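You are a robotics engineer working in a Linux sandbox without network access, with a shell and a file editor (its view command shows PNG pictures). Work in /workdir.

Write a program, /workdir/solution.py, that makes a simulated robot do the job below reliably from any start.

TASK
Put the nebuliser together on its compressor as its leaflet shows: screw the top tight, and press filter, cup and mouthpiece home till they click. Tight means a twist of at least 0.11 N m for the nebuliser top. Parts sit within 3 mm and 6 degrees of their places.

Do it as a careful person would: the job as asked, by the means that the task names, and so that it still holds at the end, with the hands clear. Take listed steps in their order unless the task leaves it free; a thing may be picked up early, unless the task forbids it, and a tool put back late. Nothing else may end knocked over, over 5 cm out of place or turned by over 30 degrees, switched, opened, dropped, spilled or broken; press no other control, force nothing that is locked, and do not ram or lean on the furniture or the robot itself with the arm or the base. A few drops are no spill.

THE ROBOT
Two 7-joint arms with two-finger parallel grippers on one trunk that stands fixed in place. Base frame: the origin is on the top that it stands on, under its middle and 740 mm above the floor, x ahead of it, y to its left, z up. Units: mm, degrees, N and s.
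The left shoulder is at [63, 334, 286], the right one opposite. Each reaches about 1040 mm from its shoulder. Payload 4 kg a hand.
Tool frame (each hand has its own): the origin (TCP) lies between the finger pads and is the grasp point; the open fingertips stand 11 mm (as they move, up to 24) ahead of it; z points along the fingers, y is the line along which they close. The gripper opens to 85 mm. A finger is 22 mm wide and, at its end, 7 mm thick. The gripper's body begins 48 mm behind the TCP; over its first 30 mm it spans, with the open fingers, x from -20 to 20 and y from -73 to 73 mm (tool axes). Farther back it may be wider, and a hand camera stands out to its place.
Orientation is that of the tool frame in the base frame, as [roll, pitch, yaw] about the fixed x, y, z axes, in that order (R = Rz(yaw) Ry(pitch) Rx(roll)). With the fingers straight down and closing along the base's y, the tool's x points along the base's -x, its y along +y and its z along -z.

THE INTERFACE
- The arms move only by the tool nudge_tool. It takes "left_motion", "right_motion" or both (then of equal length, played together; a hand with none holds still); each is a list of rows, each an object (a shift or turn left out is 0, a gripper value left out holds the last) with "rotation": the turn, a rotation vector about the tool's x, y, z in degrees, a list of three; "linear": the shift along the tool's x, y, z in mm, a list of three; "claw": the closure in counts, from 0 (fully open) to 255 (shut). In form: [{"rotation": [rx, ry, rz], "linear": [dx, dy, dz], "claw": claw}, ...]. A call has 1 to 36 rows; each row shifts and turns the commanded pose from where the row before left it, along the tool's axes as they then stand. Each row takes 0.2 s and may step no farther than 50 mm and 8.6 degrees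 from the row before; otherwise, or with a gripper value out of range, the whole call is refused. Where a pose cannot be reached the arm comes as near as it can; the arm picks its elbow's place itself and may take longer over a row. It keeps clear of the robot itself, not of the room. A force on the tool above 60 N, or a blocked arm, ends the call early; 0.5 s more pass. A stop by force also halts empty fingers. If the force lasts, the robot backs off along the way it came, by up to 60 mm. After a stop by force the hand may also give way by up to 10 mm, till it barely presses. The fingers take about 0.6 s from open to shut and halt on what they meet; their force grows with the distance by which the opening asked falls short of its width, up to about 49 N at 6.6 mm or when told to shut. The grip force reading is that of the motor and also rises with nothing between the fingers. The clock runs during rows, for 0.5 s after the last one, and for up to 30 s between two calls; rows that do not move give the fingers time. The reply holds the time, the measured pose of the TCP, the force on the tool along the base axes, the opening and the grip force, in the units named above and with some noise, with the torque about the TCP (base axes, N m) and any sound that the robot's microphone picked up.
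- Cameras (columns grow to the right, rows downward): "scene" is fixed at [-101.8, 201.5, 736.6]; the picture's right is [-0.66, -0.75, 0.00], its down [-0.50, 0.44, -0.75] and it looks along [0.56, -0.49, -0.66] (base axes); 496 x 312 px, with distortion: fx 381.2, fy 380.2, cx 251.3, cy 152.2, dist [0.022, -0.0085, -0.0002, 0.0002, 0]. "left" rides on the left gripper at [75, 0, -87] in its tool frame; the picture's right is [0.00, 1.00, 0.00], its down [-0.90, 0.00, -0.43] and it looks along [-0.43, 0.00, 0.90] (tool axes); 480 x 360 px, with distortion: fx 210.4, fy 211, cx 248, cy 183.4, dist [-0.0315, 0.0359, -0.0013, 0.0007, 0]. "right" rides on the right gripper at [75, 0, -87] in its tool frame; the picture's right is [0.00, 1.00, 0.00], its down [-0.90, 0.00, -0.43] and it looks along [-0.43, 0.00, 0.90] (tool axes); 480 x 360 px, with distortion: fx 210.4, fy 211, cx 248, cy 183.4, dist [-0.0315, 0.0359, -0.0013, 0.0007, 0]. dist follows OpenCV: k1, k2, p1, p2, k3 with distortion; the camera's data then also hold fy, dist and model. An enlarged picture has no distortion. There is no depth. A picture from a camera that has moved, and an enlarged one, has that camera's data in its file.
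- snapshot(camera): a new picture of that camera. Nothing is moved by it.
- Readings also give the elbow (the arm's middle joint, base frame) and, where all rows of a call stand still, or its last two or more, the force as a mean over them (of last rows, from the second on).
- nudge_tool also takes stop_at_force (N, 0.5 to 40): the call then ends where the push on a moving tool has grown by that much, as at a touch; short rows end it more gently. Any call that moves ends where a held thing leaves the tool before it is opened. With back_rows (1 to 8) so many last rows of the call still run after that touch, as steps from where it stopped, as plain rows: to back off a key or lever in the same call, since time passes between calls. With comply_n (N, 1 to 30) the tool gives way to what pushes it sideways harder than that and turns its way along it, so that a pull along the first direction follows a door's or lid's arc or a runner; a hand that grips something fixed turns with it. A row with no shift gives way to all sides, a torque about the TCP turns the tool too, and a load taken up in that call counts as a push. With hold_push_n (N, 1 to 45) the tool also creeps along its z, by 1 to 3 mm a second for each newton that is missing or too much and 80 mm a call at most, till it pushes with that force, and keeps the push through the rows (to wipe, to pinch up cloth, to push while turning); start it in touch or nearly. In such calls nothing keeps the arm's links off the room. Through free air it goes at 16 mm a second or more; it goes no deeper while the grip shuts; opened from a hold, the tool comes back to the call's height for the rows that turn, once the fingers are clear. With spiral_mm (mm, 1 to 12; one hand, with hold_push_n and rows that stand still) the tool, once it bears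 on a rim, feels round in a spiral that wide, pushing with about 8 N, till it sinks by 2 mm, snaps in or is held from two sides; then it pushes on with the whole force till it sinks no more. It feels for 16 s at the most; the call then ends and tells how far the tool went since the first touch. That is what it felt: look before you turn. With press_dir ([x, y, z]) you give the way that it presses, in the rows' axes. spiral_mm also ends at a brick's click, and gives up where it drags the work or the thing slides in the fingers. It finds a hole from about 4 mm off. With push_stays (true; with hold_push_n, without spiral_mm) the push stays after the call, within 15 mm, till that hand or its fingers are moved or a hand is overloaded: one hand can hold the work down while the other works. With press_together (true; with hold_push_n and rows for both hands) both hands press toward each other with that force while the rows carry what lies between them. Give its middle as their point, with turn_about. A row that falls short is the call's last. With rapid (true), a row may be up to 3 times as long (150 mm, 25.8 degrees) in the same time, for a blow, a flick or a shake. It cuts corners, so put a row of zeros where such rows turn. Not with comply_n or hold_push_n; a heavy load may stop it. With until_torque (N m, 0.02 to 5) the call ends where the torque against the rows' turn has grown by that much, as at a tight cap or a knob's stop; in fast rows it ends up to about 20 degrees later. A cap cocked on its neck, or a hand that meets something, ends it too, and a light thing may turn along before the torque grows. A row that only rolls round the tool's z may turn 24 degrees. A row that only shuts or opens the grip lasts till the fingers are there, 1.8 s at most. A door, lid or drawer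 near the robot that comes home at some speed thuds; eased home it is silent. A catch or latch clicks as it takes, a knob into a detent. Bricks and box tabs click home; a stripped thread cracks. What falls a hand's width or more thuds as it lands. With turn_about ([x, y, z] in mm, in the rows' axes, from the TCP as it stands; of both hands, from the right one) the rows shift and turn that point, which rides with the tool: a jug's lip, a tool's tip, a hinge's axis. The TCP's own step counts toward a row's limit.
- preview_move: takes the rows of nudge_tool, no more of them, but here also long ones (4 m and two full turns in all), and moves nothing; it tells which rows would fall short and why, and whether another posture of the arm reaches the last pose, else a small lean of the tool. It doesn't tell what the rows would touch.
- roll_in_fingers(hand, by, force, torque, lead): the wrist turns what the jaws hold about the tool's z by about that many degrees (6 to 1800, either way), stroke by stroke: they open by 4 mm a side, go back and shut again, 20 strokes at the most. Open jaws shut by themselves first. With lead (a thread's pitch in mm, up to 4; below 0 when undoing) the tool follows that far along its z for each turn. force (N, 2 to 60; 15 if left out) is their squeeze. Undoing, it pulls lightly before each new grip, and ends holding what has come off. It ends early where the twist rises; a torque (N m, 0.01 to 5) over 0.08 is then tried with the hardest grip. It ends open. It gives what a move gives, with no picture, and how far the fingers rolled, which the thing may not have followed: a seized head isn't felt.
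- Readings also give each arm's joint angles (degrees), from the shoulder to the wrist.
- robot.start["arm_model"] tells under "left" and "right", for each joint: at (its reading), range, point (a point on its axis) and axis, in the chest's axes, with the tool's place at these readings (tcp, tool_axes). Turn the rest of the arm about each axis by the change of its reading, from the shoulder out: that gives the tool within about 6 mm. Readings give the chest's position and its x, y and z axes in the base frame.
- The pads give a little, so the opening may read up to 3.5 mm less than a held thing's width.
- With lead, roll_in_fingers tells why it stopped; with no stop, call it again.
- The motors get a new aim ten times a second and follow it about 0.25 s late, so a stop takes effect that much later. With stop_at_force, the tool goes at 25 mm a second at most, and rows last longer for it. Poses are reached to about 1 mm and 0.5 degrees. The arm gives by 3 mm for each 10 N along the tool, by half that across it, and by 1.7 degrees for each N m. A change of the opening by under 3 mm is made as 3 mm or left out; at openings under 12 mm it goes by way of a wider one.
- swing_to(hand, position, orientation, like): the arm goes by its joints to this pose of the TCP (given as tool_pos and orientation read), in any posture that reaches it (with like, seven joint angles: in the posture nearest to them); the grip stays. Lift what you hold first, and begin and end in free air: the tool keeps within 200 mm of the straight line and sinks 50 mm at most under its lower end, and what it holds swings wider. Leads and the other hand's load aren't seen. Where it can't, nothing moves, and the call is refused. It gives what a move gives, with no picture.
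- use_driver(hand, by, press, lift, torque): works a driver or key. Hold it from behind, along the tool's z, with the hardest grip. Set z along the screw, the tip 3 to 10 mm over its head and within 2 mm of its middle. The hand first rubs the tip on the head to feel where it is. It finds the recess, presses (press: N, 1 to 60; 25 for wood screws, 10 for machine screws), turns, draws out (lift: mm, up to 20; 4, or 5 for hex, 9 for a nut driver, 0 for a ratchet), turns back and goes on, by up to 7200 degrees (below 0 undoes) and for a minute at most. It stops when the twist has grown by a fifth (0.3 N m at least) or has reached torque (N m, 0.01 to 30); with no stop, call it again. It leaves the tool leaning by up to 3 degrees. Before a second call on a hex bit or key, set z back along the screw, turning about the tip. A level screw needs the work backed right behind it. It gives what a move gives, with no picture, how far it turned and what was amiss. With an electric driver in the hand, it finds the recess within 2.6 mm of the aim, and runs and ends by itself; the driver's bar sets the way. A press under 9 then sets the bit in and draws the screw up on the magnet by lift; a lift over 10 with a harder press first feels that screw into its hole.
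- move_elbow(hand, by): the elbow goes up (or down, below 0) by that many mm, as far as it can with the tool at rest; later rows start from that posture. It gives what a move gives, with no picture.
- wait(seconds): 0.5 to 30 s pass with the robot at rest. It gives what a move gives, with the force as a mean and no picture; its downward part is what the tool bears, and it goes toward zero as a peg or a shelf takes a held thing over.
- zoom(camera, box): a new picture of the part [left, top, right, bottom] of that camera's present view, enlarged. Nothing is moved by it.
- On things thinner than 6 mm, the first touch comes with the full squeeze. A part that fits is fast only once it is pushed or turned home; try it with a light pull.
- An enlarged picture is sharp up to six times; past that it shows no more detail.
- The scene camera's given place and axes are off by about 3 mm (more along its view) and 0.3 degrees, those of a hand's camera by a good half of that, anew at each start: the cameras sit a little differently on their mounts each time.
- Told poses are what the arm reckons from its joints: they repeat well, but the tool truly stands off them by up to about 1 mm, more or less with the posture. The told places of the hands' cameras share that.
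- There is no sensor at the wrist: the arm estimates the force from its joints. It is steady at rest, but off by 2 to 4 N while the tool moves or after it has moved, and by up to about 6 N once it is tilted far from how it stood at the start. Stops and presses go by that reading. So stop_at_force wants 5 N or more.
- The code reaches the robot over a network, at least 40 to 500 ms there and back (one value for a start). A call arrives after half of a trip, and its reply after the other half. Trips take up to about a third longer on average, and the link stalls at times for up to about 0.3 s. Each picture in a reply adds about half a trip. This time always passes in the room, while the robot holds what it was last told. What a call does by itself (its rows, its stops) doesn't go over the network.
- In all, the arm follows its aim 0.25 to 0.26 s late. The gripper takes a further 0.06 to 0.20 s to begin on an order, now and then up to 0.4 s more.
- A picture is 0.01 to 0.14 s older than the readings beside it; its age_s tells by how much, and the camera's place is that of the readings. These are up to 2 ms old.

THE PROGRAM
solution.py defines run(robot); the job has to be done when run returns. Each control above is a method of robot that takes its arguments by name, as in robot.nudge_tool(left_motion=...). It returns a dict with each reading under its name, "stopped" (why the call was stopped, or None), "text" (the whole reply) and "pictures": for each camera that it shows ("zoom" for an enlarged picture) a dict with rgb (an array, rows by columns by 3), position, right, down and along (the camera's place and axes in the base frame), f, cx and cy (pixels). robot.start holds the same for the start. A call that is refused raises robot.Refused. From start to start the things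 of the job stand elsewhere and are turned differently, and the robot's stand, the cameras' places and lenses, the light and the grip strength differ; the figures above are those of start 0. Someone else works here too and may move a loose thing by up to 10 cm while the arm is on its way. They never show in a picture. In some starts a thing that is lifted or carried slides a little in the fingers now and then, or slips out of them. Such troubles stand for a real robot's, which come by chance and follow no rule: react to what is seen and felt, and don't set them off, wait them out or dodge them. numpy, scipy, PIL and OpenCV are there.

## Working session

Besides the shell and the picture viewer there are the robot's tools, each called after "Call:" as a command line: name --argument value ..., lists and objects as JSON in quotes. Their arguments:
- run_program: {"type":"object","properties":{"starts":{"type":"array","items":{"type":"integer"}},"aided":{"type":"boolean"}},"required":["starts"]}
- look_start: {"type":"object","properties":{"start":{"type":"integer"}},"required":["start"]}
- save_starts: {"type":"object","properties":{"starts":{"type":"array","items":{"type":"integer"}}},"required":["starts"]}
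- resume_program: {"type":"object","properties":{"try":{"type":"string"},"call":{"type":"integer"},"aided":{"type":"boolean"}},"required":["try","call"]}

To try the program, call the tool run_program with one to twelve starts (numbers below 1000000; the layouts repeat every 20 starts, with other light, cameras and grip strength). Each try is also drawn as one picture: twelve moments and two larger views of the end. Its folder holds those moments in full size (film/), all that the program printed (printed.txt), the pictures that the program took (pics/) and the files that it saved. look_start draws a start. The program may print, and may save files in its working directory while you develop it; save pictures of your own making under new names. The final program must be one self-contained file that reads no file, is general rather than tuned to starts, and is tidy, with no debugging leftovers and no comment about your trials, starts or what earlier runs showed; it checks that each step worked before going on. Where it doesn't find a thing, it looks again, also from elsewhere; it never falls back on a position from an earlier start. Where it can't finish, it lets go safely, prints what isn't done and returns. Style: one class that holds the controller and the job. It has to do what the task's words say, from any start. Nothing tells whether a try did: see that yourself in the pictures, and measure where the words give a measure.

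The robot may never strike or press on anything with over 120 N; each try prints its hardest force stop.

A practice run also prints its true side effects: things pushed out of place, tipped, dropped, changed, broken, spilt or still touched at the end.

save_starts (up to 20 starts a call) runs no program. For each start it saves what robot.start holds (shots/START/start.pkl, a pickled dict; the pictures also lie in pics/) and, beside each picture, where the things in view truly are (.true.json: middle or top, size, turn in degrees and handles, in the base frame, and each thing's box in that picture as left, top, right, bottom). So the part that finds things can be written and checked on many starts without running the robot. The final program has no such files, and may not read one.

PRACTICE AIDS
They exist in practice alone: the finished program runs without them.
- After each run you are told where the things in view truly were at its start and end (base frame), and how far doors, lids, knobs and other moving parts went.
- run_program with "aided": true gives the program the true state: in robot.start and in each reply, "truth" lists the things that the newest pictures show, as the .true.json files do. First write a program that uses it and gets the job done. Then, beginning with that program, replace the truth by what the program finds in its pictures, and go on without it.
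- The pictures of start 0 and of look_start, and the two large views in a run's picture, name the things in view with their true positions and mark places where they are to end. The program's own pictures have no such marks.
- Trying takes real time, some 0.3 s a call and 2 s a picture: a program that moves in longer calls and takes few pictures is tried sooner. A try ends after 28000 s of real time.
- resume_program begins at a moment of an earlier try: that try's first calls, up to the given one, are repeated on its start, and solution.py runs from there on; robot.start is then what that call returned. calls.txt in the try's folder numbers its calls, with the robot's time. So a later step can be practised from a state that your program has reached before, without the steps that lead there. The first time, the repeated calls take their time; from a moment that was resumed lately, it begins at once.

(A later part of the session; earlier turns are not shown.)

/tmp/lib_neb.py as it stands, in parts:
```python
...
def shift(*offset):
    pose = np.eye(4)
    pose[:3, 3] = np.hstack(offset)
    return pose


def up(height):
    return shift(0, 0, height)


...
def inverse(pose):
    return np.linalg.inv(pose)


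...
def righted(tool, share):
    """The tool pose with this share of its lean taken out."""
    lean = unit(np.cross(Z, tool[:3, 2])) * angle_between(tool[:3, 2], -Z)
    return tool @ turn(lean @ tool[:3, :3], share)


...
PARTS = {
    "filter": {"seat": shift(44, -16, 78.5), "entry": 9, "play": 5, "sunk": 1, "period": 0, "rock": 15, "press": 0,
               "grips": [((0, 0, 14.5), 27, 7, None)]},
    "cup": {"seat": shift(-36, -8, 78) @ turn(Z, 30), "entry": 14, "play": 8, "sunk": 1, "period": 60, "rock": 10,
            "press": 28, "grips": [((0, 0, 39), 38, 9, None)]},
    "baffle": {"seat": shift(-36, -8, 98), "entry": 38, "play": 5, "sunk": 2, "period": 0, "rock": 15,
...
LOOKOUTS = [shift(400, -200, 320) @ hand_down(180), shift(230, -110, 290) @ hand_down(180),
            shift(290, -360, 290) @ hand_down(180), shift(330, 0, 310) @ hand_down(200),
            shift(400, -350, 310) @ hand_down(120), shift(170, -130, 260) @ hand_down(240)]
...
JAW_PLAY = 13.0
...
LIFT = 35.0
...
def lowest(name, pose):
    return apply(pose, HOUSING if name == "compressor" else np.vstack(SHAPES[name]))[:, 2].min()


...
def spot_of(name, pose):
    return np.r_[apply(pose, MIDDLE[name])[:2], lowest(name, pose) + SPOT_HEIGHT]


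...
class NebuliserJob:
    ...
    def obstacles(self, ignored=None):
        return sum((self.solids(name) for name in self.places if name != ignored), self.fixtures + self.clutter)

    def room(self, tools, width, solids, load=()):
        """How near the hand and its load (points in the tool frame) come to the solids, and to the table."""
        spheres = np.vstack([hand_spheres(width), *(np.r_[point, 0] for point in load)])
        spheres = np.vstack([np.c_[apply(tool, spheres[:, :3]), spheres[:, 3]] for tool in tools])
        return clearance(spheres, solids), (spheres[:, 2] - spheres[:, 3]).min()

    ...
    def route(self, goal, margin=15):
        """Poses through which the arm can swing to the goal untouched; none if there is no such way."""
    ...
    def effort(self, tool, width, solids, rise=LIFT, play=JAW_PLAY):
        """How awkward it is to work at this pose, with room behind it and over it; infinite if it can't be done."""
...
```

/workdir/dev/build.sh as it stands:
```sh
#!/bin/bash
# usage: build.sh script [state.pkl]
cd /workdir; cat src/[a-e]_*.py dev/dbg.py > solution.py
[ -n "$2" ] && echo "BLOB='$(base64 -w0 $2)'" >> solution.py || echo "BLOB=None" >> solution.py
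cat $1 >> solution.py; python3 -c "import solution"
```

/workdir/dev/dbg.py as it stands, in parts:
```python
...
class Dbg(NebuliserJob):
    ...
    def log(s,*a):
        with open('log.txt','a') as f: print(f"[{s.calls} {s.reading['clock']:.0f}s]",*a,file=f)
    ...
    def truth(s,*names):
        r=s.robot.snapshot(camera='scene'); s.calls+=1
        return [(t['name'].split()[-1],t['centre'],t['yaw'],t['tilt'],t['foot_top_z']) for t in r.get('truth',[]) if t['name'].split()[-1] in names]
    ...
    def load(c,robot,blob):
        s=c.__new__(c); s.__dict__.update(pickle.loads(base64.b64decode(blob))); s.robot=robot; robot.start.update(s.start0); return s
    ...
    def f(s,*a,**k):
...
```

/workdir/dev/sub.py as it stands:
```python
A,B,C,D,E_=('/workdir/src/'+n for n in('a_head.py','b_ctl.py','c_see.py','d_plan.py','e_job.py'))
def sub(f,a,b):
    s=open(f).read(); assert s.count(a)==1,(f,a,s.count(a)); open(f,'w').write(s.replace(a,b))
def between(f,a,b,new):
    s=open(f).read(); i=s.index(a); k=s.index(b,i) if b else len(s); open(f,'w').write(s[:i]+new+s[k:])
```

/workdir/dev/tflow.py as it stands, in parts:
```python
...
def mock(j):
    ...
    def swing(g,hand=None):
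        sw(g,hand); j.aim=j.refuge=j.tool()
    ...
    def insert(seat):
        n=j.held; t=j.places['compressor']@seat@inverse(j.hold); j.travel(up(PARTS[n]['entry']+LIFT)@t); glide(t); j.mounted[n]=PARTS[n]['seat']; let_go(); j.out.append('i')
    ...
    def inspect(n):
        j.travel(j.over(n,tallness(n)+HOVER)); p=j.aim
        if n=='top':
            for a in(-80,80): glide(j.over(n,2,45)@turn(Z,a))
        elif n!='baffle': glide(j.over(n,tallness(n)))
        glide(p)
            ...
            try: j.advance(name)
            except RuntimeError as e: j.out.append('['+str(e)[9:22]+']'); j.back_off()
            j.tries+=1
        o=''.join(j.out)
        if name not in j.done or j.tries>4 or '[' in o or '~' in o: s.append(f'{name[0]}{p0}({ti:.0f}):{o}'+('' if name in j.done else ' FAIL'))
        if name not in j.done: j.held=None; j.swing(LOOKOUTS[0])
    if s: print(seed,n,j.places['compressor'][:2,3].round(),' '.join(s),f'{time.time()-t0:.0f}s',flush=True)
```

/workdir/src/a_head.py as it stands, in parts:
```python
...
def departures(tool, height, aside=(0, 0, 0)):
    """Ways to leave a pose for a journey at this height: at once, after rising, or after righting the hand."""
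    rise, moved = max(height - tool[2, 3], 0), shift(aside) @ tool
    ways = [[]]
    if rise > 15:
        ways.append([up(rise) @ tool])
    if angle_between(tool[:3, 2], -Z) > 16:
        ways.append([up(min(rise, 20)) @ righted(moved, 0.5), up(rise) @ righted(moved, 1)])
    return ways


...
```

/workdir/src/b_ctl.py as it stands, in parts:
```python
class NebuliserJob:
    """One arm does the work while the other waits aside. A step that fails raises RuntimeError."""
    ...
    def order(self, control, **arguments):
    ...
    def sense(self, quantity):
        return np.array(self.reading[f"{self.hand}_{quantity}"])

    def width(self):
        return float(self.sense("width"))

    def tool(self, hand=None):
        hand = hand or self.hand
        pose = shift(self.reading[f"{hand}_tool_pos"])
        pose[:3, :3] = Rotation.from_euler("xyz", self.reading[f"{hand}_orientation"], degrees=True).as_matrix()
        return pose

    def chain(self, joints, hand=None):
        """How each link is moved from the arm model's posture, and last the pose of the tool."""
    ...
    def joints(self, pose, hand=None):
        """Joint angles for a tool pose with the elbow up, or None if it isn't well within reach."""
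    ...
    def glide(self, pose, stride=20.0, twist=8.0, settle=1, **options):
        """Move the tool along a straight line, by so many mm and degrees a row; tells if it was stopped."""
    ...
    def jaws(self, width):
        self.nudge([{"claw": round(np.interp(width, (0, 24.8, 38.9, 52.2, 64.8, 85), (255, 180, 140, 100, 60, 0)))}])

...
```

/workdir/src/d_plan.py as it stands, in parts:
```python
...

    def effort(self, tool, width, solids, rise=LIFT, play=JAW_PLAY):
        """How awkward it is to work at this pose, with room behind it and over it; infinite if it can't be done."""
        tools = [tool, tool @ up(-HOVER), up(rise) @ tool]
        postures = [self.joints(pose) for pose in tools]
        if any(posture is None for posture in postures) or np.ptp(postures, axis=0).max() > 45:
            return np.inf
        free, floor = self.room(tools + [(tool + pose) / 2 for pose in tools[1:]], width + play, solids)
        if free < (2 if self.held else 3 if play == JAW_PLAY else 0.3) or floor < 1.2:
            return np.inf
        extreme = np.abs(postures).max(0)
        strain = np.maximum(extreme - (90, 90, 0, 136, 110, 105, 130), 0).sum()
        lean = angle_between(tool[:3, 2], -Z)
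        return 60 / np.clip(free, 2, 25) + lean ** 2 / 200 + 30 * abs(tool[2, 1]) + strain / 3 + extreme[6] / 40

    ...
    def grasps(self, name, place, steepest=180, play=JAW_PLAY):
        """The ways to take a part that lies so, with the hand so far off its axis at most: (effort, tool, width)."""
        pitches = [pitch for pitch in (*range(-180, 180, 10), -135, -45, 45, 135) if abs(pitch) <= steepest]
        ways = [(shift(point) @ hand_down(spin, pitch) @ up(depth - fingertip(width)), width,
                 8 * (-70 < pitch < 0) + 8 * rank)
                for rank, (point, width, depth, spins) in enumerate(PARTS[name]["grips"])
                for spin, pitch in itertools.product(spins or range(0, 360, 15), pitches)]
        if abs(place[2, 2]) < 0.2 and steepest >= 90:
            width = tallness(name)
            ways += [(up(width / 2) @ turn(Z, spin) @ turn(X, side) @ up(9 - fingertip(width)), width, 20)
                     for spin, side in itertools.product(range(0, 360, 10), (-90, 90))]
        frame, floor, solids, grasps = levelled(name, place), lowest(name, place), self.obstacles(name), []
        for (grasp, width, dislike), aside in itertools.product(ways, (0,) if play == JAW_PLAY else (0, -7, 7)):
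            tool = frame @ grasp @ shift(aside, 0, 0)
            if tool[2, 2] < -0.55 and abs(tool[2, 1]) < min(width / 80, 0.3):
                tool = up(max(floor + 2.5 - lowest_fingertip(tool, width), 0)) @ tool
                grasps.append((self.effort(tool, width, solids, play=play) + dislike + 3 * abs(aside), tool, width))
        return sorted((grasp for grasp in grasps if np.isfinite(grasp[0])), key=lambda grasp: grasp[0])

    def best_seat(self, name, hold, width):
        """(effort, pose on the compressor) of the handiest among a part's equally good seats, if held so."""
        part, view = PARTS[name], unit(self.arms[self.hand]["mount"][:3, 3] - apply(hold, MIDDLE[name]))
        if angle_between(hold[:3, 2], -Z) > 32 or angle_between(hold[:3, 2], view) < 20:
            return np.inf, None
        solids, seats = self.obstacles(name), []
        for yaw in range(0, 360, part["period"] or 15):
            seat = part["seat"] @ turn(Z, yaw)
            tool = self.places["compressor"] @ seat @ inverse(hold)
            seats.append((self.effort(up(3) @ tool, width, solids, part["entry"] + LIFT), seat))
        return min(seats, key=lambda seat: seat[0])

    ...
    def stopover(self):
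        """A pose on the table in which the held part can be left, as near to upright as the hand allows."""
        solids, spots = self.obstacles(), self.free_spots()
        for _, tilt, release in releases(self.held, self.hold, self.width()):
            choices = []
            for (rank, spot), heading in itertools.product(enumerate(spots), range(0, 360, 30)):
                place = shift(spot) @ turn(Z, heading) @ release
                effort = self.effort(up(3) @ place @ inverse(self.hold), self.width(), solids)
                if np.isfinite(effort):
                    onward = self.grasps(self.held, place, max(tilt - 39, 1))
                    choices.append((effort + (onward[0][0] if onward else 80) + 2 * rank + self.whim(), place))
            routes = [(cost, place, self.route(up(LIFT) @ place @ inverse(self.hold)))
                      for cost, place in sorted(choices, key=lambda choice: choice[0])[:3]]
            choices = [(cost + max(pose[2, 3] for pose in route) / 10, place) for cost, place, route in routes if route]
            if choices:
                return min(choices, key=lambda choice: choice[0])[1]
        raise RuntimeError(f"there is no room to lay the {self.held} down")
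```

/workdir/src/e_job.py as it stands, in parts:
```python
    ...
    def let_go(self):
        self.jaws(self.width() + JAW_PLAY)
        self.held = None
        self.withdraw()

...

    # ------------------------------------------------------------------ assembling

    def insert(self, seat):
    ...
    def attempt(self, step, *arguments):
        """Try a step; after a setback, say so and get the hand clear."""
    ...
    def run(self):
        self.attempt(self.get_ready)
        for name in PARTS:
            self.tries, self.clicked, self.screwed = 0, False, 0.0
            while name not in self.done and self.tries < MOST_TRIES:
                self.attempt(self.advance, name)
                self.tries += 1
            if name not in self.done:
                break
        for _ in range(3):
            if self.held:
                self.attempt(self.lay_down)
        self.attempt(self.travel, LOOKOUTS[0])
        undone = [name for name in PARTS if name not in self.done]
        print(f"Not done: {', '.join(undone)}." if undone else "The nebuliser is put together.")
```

```bash
cd /workdir/dev && python3 - <<'EOF'
s=open('tflow.py').read()
s=s.replace("except RuntimeError as e: j.out.append(","except RuntimeError as e:\n                if os.environ.get('DBG'):\n                    import traceback; tb=e.__traceback__; fr=[f for f,_ in traceback.walk_tb(tb)]; g=fr[-1].f_locals.get('goal')\n                    print(j.hand,[f.f_code.co_name for f in fr],'at',j.tool()[:3,2:].T.ravel(),j.sense('joint angles').round(),'goal',g is not None and (g[:3,2:].T.ravel(),j.joints(g),j.room([g],j.width(),j.obstacles())))\n                    if j.tries>2: sys.exit()\n                j.out.append(")
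open('tflow.py','w').write(s)
EOF
export DBG=1 MOVE=1; python3 tflow.py 0 1 18 & python3 tflow.py 0 5 3; wait; python3 tflow.py 1000 9 15
```

```text
left ['<module>', 'advance', 'inspect', 'travel'] at [  -0.    -0.    -1.   267.9 -312.   235.1] [72. 60.  0. 21. -0. 99. -2.] goal (array([  -0. ,    0. ,   -1. ,  267.9, -312. ,  247.8]), None, (np.float64(57.75038270612771), np.float64(223.53309440096842)))
left ['<module>', 'advance', 'inspect', 'travel'] at [  -0.   -0.   -1.  400. -200.  320.] [ 57.  51.   0.  25.   0. 104. -57.] goal (array([  -0. ,    0. ,   -1. ,  267.9, -312. ,  247.8]), None, (np.float64(57.75038270612771), np.float64(223.53309440096842)))
left ['<module>', 'advance', 'inspect', 'travel'] at [  -0.   -0.   -1.  400. -200.  320.] [ 57.  51.   0.  25.   0. 104. -57.] goal (array([  -0. ,    0. ,   -1. ,  267.9, -312. ,  247.8]), None, (np.float64(57.75038270612771), np.float64(223.53309440096842)))
right ['<module>', 'advance', 'survey', 'travel'] at [   1.    -0.    -0.3  300.  -100.    57.6] [104.  74.  -0. 138.  86.  70. 147.] goal (array([  -0.,    0.,   -1.,  400., -200.,  320.]), array([ 20.9,   7.9,  -0. ,  95.5,  -0. ,  76.6, -20.9]), (np.float64(144.0), np.float64(298.8029851577534)))
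right ['<module>', 'advance', 'survey', 'travel'] at [   1.    -0.    -0.3  300.  -100.    57.6] [104.  74.  -0. 138.  86.  70. 147.] goal (array([  -0.,    0.,   -1.,  400., -200.,  320.]), array([ 20.9,   7.9,  -0. ,  95.5,  -0. ,  76.6, -20.9]), (np.float64(144.0), np.float64(298.8029851577534)))
right ['<module>', 'advance', 'survey', 'travel'] at [   1.    -0.    -0.3  300.  -100.    57.6] [104.  74.  -0. 138.  86.  70. 147.] goal (array([  -0.,    0.,   -1.,  400., -200.,  320.]), array([ 20.9,   7.9,  -0. ,  95.5,  -0. ,  76.6, -20.9]), (np.float64(144.0), np.float64(298.8029851577534)))
left ['<module>', 'advance', 'inspect', 'travel'] at [  -0.4   -0.3   -0.9  286.5 -327.1  168. ] [ 58.  61.   0.  38. -30.  82. -85.] goal (array([  -0. ,    0. ,   -1. ,  249.4, -349.4,  193.3]), None, (np.float64(42.71499768478006), np.float64(170.39345611779777)))
left ['<module>', 'advance', 'inspect', 'travel'] at [  -0.   -0.   -1.  400. -200.  320.] [ 57.  50.   0.  26.  -0. 104. -57.] goal (array([  -0. ,    0. ,   -1. ,  249.4, -349.4,  193.3]), None, (np.float64(42.71499768478006), np.float64(170.39345611779777)))
```

```bash
cd /workdir/dev && sed -i 's/j.travel(j.over(n,tallness(n)+HOVER)); p=j.aim/j.travel(j.within_reach(j.over(n,tallness(n)+HOVER))); p=j.aim/; s/if j.tries>2: sys.exit()/if j.tries>=1: exec(open(os.environ["DBG"]).read()); sys.exit()/' tflow.py; cat > /tmp/d.py <<'EOF'
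T=j.tool(); S=j.obstacles(); print({k:spot_of(k,p)[:2] for k,p in j.places.items()}, j.room([T],j.width(),S))
for dx in (0,30,60,100):
  for dz in (0,10,20,40,80,150):
    P=shift(dx,0,dz)@T; q=j.joints(P); print(dx,dz,None if q is None else q.round(),np.round(j.room([P],j.width(),S)),np.argmin([j.room([P],j.width(),[x])[0] for x in S]),[j.joints(righted(P,s)) is not None for s in(.25,.5,.75,1)])
EOF
export DBG=/tmp/d.py MOVE=1; python3 tflow.py 0 5 3
```

```text
right ['<module>', 'advance', 'survey', 'travel'] at [   1.    -0.    -0.3  300.  -100.    57.6] [104.  74.  -0. 138.  86.  70. 147.] goal (array([  -0.,    0.,   -1.,  400., -200.,  320.]), array([ 20.9,   7.9,  -0. ,  95.5,  -0. ,  76.6, -20.9]), (np.float64(144.0), np.float64(298.8029851577534)))
{'compressor': array([ 359.4, -314.2]), 'baffle': array([195.9,  29. ]), 'top': array([ 112.9, -159.7]), 'mouthpiece': array([ 160.7, -296.7]), 'cup': array([ 380., -100.])} (np.float64(2.999999999999872), np.float64(17.92175031171854))
0 0 [104.  74.  -0. 138.  86.  70. 147.] [ 3. 18.] 0 [False, False, True, True]
0 10 [104.  72.  -0. 139.  86.  70. 148.] [ 3. 28.] 0 [False, False, True, True]
0 20 [104.  70.  -0. 140.  85.  70. 149.] [ 4. 38.] 0 [False, False, True, True]
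0 40 [104.  66.  -0. 142.  84.  70. 151.] [11. 58.] 0 [False, False, True, True]
0 80 None [23. 98.] 1 [False, False, True, True]
0 150 None [ 23. 168.] 1 [False, True, True, True]
30 0 [ 97.  74.  -0. 139.  92.  74. 145.] [ 3. 18.] 0 [False, False, True, True]
30 10 [ 97.  72.  -0. 140.  92.  74. 146.] [ 4. 28.] 0 [False, False, True, True]
30 20 [ 97.  71.  -0. 141.  92.  74. 147.] [ 6. 38.] 0 [False, False, True, True]
30 40 None [15. 58.] 0 [False, False, True, True]
30 80 None [23. 98.] 1 [False, True, True, True]
30 150 None [ 23. 168.] 1 [False, True, True, True]
60 0 [ 90.  74.  -0. 139.  99.  78. 145.] [ 4. 18.] 0 [False, False, True, True]
60 10 [ 90.  73.  -0. 140.  99.  78. 146.] [ 6. 28.] 0 [False, False, True, True]
60 20 [ 90.  71.  -0. 141.  98.  77. 147.] [ 9. 38.] 31 [False, False, True, True]
60 40 None [18. 58.] 0 [False, True, True, True]
60 80 None [31. 98.] 1 [False, True, True, True]
60 150 None [ 31. 168.] 1 [False, True, True, True]
100 0 [ 80.  74.  -0. 139. 107.  83. 147.] [ 5. 18.] 31 [False, False, True, True]
100 10 [ 80.  72.  -0. 140. 106.  83. 148.] [ 8. 28.] 31 [False, False, True, True]
100 20 [ 80.  70.  -0. 141. 106.  82. 149.] [15. 38.] 0 [False, True, True, True]
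100 40 None [26. 58.] 0 [False, True, True, True]
100 80 None [55. 98.] 1 [False, True, True, True]
100 150 None [ 55. 168.] 1 [True, True, True, True]
```

```bash
cd /workdir && cat > /tmp/e6.py <<'EOF'
import sys; sys.path.insert(0,'/workdir/dev')
from sub import *
sub(A,'''        ways.append([up(min(rise, 20)) @ righted(moved, 0.5), up(rise) @ righted(moved, 1)])
''','''        ways += [[up(min(rise, 20)) @ righted(moved, share), up(rise) @ righted(moved, 1)] for share in (0.5, 0.75)]
''')
EOF
python3 /tmp/e6.py; cd dev; export MOVE=1; (python3 tflow.py 0 1 18; python3 tflow.py 0 5 3;  timeout 500 python3 tflow.py 0 13,14,15,16 $(seq 0 19)) > /tmp/f1.txt 2>&1 &  (python3 tflow.py 1000 9 15; timeout 530 python3 tflow.py 1000 17,18,19,20 $(seq 0 19)) > /tmp/f2.txt 2>&1; wait; cat /tmp/f1.txt; echo; cat /tmp/f2.txt
```

```text
Still running in the background as job /tmp/bash_jobs.1000/b7bc6905198e (pid 3706).
```

```bash
cat /tmp/bash_jobs.1000/b7bc6905198e/stdout; cd /workdir && cat > /tmp/e7.py <<'EOF'
import sys; sys.path.insert(0,'/workdir/dev')
from sub import *
sub(E_,'''    # ------------------------------------------------------------------ assembling
''','''    def lower_and_leave(self):
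        """The last resort for a part still in the hand: straight down until something bears it."""
        self.glide(up(-lowest(self.held, self.aim @ self.hold) - 3) @ self.aim, stride=6, stop_at_force=6)
        self.let_go()

    # ------------------------------------------------------------------ assembling
''')
sub(E_,'''        for _ in range(3):
            if self.held:
                self.attempt(self.lay_down)
''','''        for step in (self.lay_down, self.lay_down, self.lower_and_leave):
            if self.held:
                self.attempt(step)
''')
EOF
python3 /tmp/e7.py
cat > dev/r_go.py <<'EOF'
def run(robot):
    s=Dbg.load(robot,BLOB); s.tries=1
    for name in PARTS:
        while name not in s.done and s.tries < 10:
            s.attempt(s.advance, name)
            s.tries += 1
        if name not in s.done: break
    print(s.done, s.tries)
    s.attempt(s.travel, LOOKOUTS[0])
EOF
dev/build.sh dev/r_go.py runs/037_start73/state396.pkl
```

```text
5 3 [ 359. -314.] c[ 380. -130.](90):p>5[no free way f][no free way f][no free way f][no free way f][no free way f][no free way f][no free way f][no free way f][no free way f][no free way f][no free way f] FAIL 65s
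13 12 [296. -67.] m[ 268. -321.](90):p>90p~>7pi 8s

17 12 [ 298. -117.] f[ 151. -171.](180):p>180p~>77p~>8pi c[ 188. -288.](180):p~>90p>5pi m[ 366. -289.](90):p~>15pi 44s
17 17 [300. -97.] t[ 298. -342.](112):p~>28pi 22s
```

Call:
resume_program --try "037_start73" --call 396 --aided true

```text
start 73: the program ran to its end; ended at 626 s after 73 calls; force stops 0; side effects: none; picture: runs/039_start73/film.png
truly, at the start (base frame, mm): nebuliser compressor middle [408.0, -230.0, 46.0], turned 98.0 degrees; green baffle middle [296.0, -199.0, 28.0], turned -32.0 degrees; yellow air filter middle [441.0, -19.0, 11.0], turned -70.0 degrees; medicine cup middle [198.0, -339.0, 19.0], turned 163.0 degrees; nebuliser top middle [189.0, -118.0, 23.0], turned -91.0 degrees; white mouthpiece middle [278.0, -13.0, 13.0], turned -8.0 degrees; nebuliser leaflet middle [616.0, -133.0, 133.0], turned -91.0 degrees; yellow pot lid middle [400.0, 107.0, 6.0], turned -65.0 degrees; teal pot lid middle [469.0, 183.0, 6.0], turned -54.0 degrees; red pot lid middle [398.0, 182.0, 6.0], turned -76.0 degrees; blue pot lid middle [323.0, 108.0, 6.0], turned -87.0 degrees; purple pot lid middle [322.0, 181.0, 6.0], turned -98.0 degrees; orange pot lid middle [254.0, 109.0, 6.0], turned -109.0 degrees; green pot lid middle [256.0, 180.0, 6.0], turned -120.0 degrees; carousel leaflet middle [627.0, 380.0, 133.0], turned -90.0 degrees
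truly, at the end (base frame, mm): nebuliser compressor middle [409.0, -230.0, 46.0], turned 94.0 degrees; yellow air filter middle [422.0, -185.0, 89.0], turned -14.0 degrees; medicine cup middle [420.0, -265.0, 107.0], turned 93.0 degrees; nebuliser top middle [420.0, -265.0, 147.0], turned 34.0 degrees; white mouthpiece middle [433.0, -264.0, 170.0], turned 95.0 degrees; nebuliser leaflet middle [616.0, -133.0, 133.0], turned -91.0 degrees; carousel base middle [358.0, 340.0, 41.0], turned -90.0 degrees; carousel leaflet middle [627.0, 380.0, 133.0], turned -90.0 degrees; yellow pot lid middle [400.0, 107.0, 6.0], turned -65.0 degrees; purple pot lid middle [322.0, 181.0, 6.0], turned -98.0 degrees; red pot lid middle [398.0, 182.0, 6.0], turned -76.0 degrees; blue pot lid middle [323.0, 108.0, 6.0], turned -87.0 degrees; green pot lid middle [256.0, 180.0, 6.0], turned -120.0 degrees
(mou) ['filter', 'cup', 'baffle', 'top', 'mouthpiece'] 3
```

```bash
cd /workdir && cat > /tmp/e8.py <<'EOF'
import sys; sys.path.insert(0,'/workdir/dev')
from sub import *
sub(D,'def effort(self, tool, width, solids, rise=LIFT, play=JAW_PLAY):','def effort(self, tool, opening, solids, margin, rise=LIFT):')
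sub(D,'for pose in tools[1:]], width + play, solids)','for pose in tools[1:]], opening, solids)')
sub(D,'if free < (2 if self.held else 3 if play == JAW_PLAY else 0.3) or floor < 1.2:','if free < margin or floor < 1.2:')
sub(D,'''        for (grasp, width, dislike), aside in itertools.product(ways, (0,) if play == JAW_PLAY else (0, -7, 7)):
''','''        margin, offsets = (3, (0,)) if play == JAW_PLAY else (0.3, (0, -7, 7))
        for (grasp, width, dislike), aside in itertools.product(ways, offsets):
''')
sub(D,'self.effort(tool, width, solids, play=play) + dislike','self.effort(tool, width + play, solids, margin) + dislike')
sub(D,'self.effort(up(3) @ tool, width, solids, part["entry"] + LIFT)','self.effort(up(3) @ tool, width + JAW_PLAY, solids, 2, part["entry"] + LIFT)')
sub(D,'self.effort(up(3) @ place @ inverse(self.hold), self.width(), solids)','self.effort(up(3) @ place @ inverse(self.hold), self.width() + JAW_PLAY, solids, 9)')
EOF
python3 /tmp/e8.py; cat > dev/stress.py <<'EOF'
class Stress(Dbg):
    dropped=None
    def travel(s,goal):
        s.dropped=s.dropped or {}
        who=sys._getframe(1).f_code.co_name
        if s.held and who=='insert' and not s.dropped.get(s.held):
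            rng=np.random.default_rng(int(abs(goal[:3,3].sum())*1000)); route=s.route(goal)
            if route:
                for p in route[:-1]: s.swing(p)
                a,b=s.sense('joint angles'),s.joints(goal); p=s.chain(a+(b-a)*rng.uniform(0.25,0.95))[-1]
                if s.joints(p) is not None: s.swing(p)
                s.dropped[s.held]=1; s.jaws(s.width()+8); n,s.held=s.held,None; s.order('wait',seconds=2)
                t=s.truth(n); s.log('DROP',t); raise RuntimeError(f'drop {n[:3]} {t and (t[0][1],t[0][3])}')
        NebuliserJob.travel(s,goal)
def run(robot):
    global MOST_TRIES
    MOST_TRIES=13
    Stress(robot).run()
EOF
dev/build.sh dev/stress.py; cd dev;  export MOVE=1; (python3 tflow.py 0 5 3;  timeout 300 python3 tflow.py 0 21,22 $(seq 0 19)) > /tmp/f1.txt 2>&1 &  (MOVE= timeout 330 python3 tflow.py 0 23,24 $(seq 0 19)) > /tmp/f2.txt 2>&1; wait; cat /tmp/f1.txt; echo; cat /tmp/f2.txt
```

```text
21 3 [ 346. -282.] m[ 205. -272.](90):Hp>90p>7Hpi 17s
```

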